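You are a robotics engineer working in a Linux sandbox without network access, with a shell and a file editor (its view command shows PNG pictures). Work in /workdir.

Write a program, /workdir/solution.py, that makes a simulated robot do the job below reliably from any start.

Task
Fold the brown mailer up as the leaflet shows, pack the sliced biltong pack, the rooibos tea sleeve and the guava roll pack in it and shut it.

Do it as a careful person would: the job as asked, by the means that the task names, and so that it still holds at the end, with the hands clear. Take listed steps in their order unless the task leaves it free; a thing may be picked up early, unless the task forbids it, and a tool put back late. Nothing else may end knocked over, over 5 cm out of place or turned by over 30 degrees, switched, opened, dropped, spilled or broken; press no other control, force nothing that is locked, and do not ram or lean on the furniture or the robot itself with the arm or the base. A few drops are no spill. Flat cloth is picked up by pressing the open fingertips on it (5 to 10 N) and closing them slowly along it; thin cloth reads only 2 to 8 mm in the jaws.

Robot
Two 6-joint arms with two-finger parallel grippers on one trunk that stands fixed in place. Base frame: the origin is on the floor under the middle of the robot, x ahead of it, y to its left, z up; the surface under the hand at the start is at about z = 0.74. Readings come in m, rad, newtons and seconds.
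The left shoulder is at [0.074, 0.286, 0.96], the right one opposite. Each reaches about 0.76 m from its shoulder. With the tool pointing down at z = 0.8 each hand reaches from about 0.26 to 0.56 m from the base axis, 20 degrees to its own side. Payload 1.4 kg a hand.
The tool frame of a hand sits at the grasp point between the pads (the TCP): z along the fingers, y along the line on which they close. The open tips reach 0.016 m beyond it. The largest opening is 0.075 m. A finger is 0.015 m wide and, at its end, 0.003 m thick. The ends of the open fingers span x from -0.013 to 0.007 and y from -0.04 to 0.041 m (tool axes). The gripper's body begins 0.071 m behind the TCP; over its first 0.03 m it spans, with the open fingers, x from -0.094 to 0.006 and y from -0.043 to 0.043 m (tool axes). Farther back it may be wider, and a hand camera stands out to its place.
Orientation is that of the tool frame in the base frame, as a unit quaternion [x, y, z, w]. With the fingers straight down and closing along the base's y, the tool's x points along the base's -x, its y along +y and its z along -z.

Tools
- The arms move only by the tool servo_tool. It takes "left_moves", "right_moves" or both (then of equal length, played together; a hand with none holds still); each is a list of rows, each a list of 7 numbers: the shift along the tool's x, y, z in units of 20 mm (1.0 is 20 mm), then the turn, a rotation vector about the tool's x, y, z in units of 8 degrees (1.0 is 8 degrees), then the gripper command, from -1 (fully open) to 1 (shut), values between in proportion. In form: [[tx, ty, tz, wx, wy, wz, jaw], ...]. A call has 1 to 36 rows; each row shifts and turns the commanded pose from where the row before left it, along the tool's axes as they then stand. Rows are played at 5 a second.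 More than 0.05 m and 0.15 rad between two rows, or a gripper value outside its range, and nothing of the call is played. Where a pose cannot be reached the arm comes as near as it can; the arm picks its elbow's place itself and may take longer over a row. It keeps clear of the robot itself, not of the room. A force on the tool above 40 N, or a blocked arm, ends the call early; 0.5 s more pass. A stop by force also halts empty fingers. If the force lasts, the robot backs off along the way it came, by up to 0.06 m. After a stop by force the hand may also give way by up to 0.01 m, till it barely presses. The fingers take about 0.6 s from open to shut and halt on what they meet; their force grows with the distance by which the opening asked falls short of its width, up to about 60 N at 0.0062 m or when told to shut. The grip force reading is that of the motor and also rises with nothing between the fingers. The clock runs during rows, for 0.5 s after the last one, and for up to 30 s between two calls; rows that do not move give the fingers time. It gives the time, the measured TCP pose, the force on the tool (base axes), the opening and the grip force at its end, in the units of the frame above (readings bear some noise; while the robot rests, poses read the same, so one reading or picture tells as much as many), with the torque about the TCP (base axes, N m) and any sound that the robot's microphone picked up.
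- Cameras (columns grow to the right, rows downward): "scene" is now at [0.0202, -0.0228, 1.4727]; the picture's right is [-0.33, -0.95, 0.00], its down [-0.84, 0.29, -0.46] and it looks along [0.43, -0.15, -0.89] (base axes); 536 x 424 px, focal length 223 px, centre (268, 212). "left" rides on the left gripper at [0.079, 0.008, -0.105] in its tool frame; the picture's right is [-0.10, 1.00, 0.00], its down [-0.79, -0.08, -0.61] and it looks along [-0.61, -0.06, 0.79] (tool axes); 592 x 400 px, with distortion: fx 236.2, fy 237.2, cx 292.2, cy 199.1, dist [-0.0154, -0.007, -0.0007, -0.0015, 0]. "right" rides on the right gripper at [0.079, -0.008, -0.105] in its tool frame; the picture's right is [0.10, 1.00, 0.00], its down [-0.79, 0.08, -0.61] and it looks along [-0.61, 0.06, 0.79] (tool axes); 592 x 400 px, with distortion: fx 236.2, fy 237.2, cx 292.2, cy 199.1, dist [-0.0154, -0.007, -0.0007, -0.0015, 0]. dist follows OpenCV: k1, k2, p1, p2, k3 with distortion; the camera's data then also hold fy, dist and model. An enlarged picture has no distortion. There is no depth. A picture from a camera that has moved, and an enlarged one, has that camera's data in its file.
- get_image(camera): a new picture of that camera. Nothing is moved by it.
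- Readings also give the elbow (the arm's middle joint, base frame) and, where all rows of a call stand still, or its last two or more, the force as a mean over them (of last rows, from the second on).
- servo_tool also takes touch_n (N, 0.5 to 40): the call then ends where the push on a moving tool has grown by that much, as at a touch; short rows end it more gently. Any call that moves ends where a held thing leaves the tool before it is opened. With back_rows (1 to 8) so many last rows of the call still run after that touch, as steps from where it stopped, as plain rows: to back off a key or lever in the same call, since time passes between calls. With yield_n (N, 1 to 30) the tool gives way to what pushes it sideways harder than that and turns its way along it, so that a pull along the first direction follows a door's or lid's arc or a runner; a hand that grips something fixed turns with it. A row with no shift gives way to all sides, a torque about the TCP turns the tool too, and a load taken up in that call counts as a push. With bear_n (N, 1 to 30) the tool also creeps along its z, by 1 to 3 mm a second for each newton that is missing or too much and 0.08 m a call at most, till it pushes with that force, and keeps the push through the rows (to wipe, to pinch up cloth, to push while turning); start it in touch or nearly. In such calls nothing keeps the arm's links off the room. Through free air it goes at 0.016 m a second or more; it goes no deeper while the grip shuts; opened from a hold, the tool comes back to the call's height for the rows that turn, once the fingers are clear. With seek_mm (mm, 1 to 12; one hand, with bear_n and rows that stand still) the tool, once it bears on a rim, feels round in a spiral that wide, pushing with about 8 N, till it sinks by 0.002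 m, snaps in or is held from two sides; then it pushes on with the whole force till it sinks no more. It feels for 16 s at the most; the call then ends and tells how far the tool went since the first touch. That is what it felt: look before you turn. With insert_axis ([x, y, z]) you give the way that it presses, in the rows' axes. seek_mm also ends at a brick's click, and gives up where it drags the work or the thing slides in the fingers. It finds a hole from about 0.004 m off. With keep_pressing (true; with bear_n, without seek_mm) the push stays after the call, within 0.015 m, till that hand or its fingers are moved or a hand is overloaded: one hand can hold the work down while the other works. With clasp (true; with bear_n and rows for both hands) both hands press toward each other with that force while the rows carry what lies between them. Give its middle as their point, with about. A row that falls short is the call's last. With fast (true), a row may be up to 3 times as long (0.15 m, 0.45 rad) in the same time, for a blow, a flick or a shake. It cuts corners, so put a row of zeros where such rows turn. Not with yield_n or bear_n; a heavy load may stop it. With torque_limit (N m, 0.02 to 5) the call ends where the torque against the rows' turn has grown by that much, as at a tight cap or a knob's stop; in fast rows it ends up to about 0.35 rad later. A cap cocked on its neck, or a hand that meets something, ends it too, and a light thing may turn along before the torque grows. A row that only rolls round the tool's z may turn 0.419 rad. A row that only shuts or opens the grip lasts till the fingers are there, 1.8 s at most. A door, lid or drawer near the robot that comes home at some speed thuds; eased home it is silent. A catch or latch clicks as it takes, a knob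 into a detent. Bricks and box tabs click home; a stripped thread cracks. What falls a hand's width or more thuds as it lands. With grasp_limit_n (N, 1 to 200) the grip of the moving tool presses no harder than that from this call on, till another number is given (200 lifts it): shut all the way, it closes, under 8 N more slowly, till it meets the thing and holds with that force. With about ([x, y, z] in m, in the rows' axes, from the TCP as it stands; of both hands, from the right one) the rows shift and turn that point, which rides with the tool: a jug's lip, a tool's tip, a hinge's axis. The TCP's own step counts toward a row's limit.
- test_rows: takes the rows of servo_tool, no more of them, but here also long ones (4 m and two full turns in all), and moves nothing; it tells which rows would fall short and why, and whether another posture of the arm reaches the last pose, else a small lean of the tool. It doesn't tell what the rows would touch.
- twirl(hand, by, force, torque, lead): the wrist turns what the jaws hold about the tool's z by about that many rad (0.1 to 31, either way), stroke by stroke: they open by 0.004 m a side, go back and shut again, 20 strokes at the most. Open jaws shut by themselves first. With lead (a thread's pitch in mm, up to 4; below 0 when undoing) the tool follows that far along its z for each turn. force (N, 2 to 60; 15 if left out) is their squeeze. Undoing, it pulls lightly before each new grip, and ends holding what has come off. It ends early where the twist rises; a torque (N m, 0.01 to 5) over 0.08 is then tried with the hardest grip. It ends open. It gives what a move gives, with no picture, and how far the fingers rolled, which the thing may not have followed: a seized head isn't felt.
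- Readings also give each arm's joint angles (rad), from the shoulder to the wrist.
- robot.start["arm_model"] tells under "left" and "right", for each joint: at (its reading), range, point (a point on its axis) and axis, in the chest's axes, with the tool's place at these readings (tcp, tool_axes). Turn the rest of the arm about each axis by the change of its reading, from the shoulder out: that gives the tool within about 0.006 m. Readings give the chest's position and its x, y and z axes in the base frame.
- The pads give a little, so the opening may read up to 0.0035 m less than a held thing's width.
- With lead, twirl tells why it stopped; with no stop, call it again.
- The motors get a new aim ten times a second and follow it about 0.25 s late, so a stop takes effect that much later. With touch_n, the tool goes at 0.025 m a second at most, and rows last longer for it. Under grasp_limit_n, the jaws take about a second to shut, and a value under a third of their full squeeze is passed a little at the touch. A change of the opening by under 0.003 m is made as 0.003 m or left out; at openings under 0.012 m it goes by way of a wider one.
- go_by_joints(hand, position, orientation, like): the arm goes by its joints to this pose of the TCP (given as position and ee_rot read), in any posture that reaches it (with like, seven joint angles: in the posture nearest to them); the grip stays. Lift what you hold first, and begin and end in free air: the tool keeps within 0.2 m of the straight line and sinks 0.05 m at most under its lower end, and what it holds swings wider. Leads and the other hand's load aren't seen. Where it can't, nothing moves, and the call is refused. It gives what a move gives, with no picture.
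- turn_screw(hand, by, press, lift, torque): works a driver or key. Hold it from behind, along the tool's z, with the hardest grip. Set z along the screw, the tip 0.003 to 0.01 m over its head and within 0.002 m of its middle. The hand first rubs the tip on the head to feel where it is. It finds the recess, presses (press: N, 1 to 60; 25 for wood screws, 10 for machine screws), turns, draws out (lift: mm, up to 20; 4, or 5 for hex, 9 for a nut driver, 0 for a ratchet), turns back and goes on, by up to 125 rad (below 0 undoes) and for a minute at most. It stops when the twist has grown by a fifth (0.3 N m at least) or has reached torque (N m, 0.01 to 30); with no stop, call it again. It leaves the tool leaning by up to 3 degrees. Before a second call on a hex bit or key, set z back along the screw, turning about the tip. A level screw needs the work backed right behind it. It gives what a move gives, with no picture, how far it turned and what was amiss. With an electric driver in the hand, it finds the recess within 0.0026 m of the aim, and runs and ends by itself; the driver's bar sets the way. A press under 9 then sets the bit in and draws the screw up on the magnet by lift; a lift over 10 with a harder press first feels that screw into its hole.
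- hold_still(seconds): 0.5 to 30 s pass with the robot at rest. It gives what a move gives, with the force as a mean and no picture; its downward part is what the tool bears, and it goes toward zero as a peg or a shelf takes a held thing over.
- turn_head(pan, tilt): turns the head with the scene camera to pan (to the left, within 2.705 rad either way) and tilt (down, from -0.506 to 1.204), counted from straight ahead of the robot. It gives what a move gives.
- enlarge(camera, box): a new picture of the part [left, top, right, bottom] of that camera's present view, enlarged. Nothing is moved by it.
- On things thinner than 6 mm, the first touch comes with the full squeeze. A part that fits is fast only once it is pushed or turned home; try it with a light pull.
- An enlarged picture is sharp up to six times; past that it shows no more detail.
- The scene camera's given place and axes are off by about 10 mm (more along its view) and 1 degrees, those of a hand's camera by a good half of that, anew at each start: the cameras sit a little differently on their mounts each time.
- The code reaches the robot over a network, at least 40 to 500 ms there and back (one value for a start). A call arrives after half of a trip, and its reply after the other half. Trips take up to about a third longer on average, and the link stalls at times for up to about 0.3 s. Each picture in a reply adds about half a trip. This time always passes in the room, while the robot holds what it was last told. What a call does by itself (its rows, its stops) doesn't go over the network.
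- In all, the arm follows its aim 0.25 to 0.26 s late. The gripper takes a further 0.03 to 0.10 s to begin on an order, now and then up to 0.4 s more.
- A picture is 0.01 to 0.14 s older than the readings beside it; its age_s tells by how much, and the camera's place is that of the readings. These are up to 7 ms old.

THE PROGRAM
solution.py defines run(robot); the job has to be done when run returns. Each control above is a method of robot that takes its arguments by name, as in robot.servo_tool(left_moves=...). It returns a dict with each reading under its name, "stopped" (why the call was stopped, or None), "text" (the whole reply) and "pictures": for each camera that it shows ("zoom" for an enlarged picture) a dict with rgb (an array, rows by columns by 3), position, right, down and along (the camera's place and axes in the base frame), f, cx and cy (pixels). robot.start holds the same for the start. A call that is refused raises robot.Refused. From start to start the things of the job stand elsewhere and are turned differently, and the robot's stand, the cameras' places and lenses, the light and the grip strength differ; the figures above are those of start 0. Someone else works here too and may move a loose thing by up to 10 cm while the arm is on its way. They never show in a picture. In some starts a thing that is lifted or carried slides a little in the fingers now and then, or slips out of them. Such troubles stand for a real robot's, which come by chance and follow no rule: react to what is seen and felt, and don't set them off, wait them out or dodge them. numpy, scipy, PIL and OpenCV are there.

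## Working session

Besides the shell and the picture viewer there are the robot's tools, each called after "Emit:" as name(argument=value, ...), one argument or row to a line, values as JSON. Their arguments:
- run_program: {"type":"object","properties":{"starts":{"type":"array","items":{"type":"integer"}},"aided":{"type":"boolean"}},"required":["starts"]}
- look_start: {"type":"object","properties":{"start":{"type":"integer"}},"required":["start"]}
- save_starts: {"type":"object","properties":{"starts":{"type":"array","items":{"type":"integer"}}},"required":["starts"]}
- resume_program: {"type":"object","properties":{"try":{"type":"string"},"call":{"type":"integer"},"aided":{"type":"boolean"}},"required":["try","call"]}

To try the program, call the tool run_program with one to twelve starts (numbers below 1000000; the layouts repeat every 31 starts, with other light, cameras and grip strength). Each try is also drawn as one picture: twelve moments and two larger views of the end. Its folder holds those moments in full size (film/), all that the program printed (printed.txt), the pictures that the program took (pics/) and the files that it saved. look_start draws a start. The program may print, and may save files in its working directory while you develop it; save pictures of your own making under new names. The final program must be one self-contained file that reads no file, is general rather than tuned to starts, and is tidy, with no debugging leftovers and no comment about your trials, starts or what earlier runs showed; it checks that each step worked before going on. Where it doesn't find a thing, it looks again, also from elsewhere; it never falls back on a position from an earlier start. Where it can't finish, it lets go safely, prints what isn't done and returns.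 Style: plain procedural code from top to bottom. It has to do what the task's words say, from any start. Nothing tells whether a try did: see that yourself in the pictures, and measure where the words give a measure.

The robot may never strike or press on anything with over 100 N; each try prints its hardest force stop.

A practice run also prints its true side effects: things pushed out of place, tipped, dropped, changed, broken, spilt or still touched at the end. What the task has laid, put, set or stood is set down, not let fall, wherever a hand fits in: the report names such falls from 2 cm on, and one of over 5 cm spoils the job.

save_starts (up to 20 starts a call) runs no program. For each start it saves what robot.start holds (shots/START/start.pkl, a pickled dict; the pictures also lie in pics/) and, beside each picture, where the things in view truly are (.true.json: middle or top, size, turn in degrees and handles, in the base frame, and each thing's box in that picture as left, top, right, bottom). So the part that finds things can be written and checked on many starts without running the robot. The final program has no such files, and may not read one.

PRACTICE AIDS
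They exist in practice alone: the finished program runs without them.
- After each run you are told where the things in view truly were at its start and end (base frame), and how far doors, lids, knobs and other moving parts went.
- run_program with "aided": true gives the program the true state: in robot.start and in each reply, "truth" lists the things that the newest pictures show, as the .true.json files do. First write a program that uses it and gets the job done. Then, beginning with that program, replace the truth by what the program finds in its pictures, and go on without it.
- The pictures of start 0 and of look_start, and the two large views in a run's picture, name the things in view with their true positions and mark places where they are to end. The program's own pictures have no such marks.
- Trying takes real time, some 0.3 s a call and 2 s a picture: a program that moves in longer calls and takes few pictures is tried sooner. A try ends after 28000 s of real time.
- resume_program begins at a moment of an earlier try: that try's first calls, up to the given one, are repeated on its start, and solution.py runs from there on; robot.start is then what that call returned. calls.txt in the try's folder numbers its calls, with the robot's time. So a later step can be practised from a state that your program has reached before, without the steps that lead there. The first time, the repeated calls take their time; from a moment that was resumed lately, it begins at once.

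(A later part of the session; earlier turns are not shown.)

View /workdir/pics/end122.png

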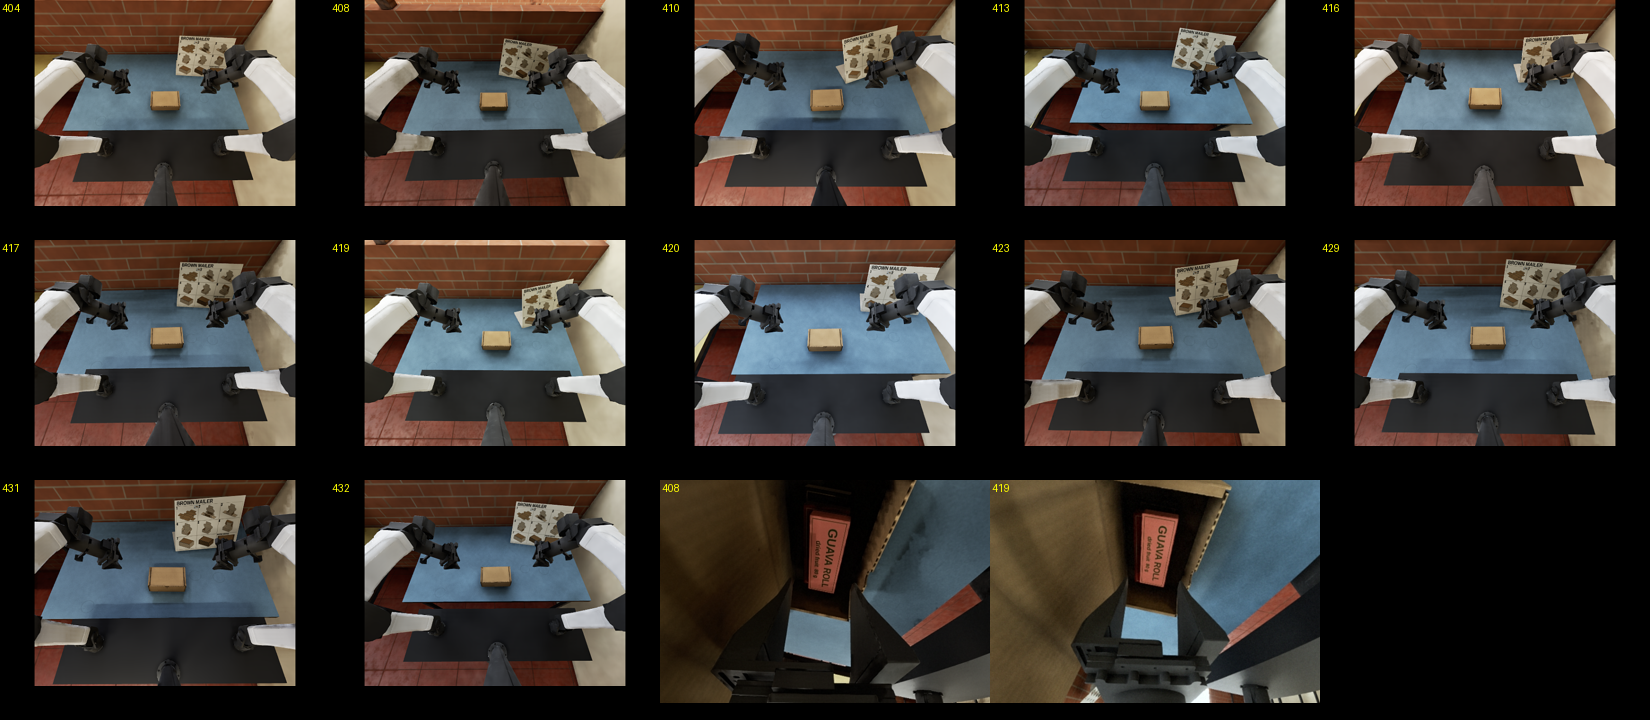

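View /workdir/pics/slip122.png

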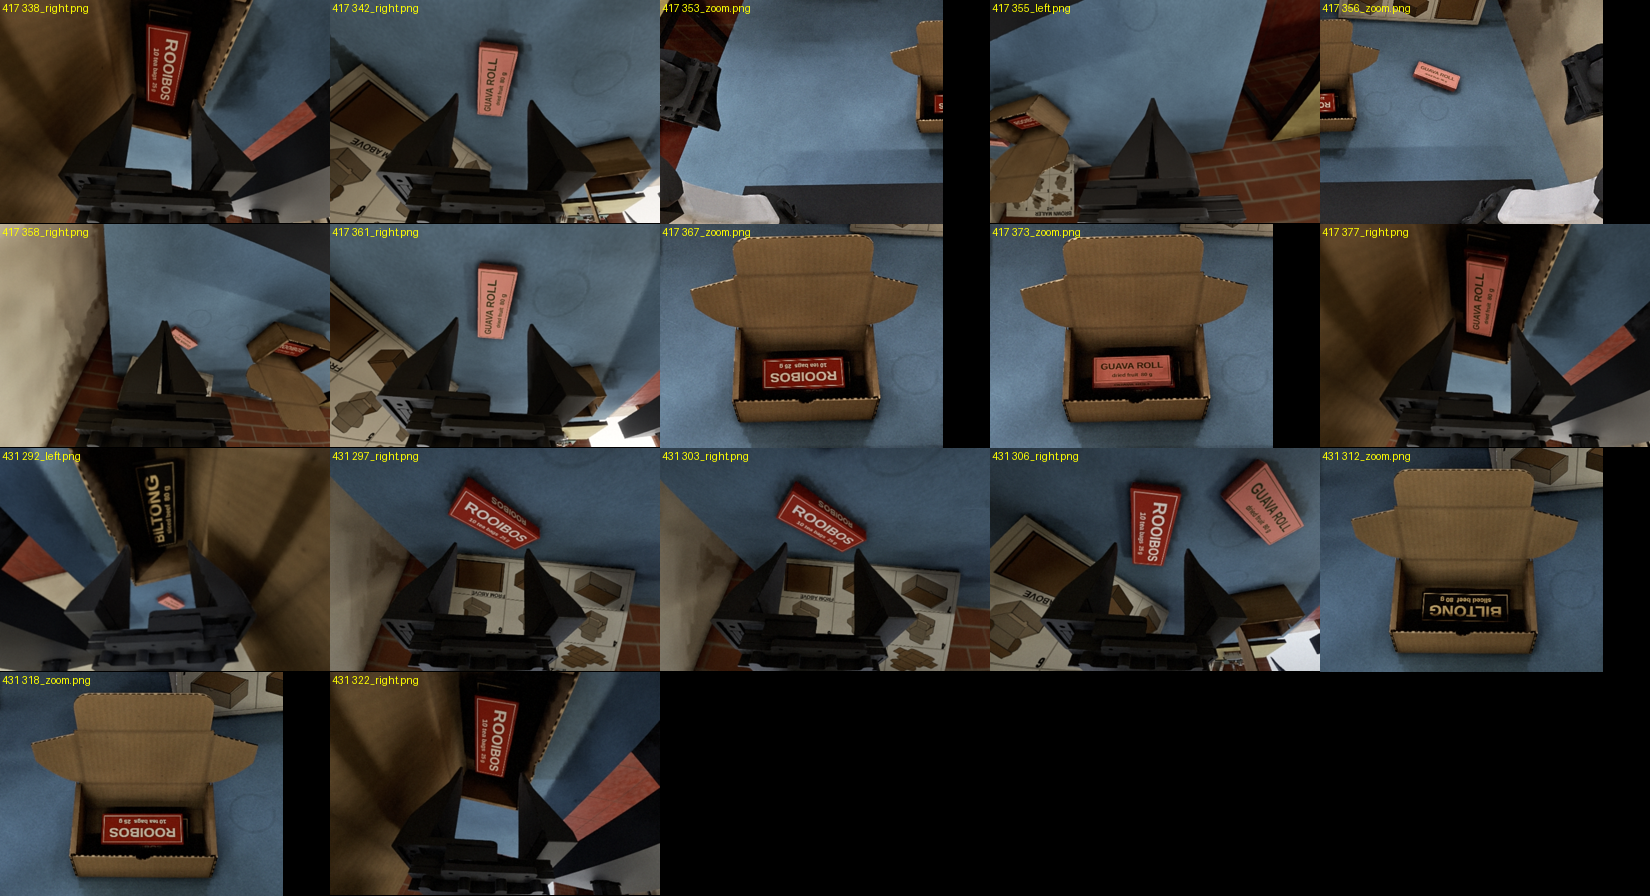

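```bash
cd /workdir && cmp solution.py dev/final_v3.py && cmp solution.py runs/122_start404/solution.py && echo "solution.py is the tallied file"; grep -nE "truth|open\(|pickle|import os|\b(T|D|SH|ERR|PK)\(" solution.py; grep -nE "^(import|from) " solution.py; tail -32 solution.py
```

```text
solution.py is the tallied file
7:import re
9:import cv2
10:import numpy as np
11:from scipy.ndimage import map_coordinates
12:from scipy.spatial import cKDTree
13:from scipy.spatial.transform import Rotation
    loose = {hand: eased(here(hand), width=max(30, job[hand]['width'])) for hand in HANDS}
    move({hand: [waypoint] * 3 + [eased(waypoint, 70)] for hand, waypoint in loose.items()}, 60)
    stand_back(height=200)


STEPS = (('finding the mailer', get_ready),
         ('clearing the work place', clear_work_place),
         ('laying the mailer square', place_blank),
         ('folding the back ears', start_creases),
         ('raising the front wall', raise_front_wall),
         ('folding the front ears', fold_front_ears),
         ('raising the back wall', raise_back_wall),
         ('locking the sides', fold_sides),
         ('packing', pack),
         ("folding the lid's wings and flap", fold_lid),
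         ('shutting the lid', shut_lid))


def run(robot):
    job.clear()
    job.update(robot=robot, reply=robot.start, astray=set(), clicks=0, spots={}, held=None)
    first_belief()
    for hand in HANDS:
        take_over(hand)
    for done, (_, step) in enumerate(STEPS):
        try:
            step()
        except (GiveUp, robot.Refused) as trouble:
            stand_down()
            print(f'Stopped: {trouble}.  Not done:', ', '.join(name for name, _ in STEPS[done:]) + '.')
            return
    print('The mailer is folded, packed and shut.')
```

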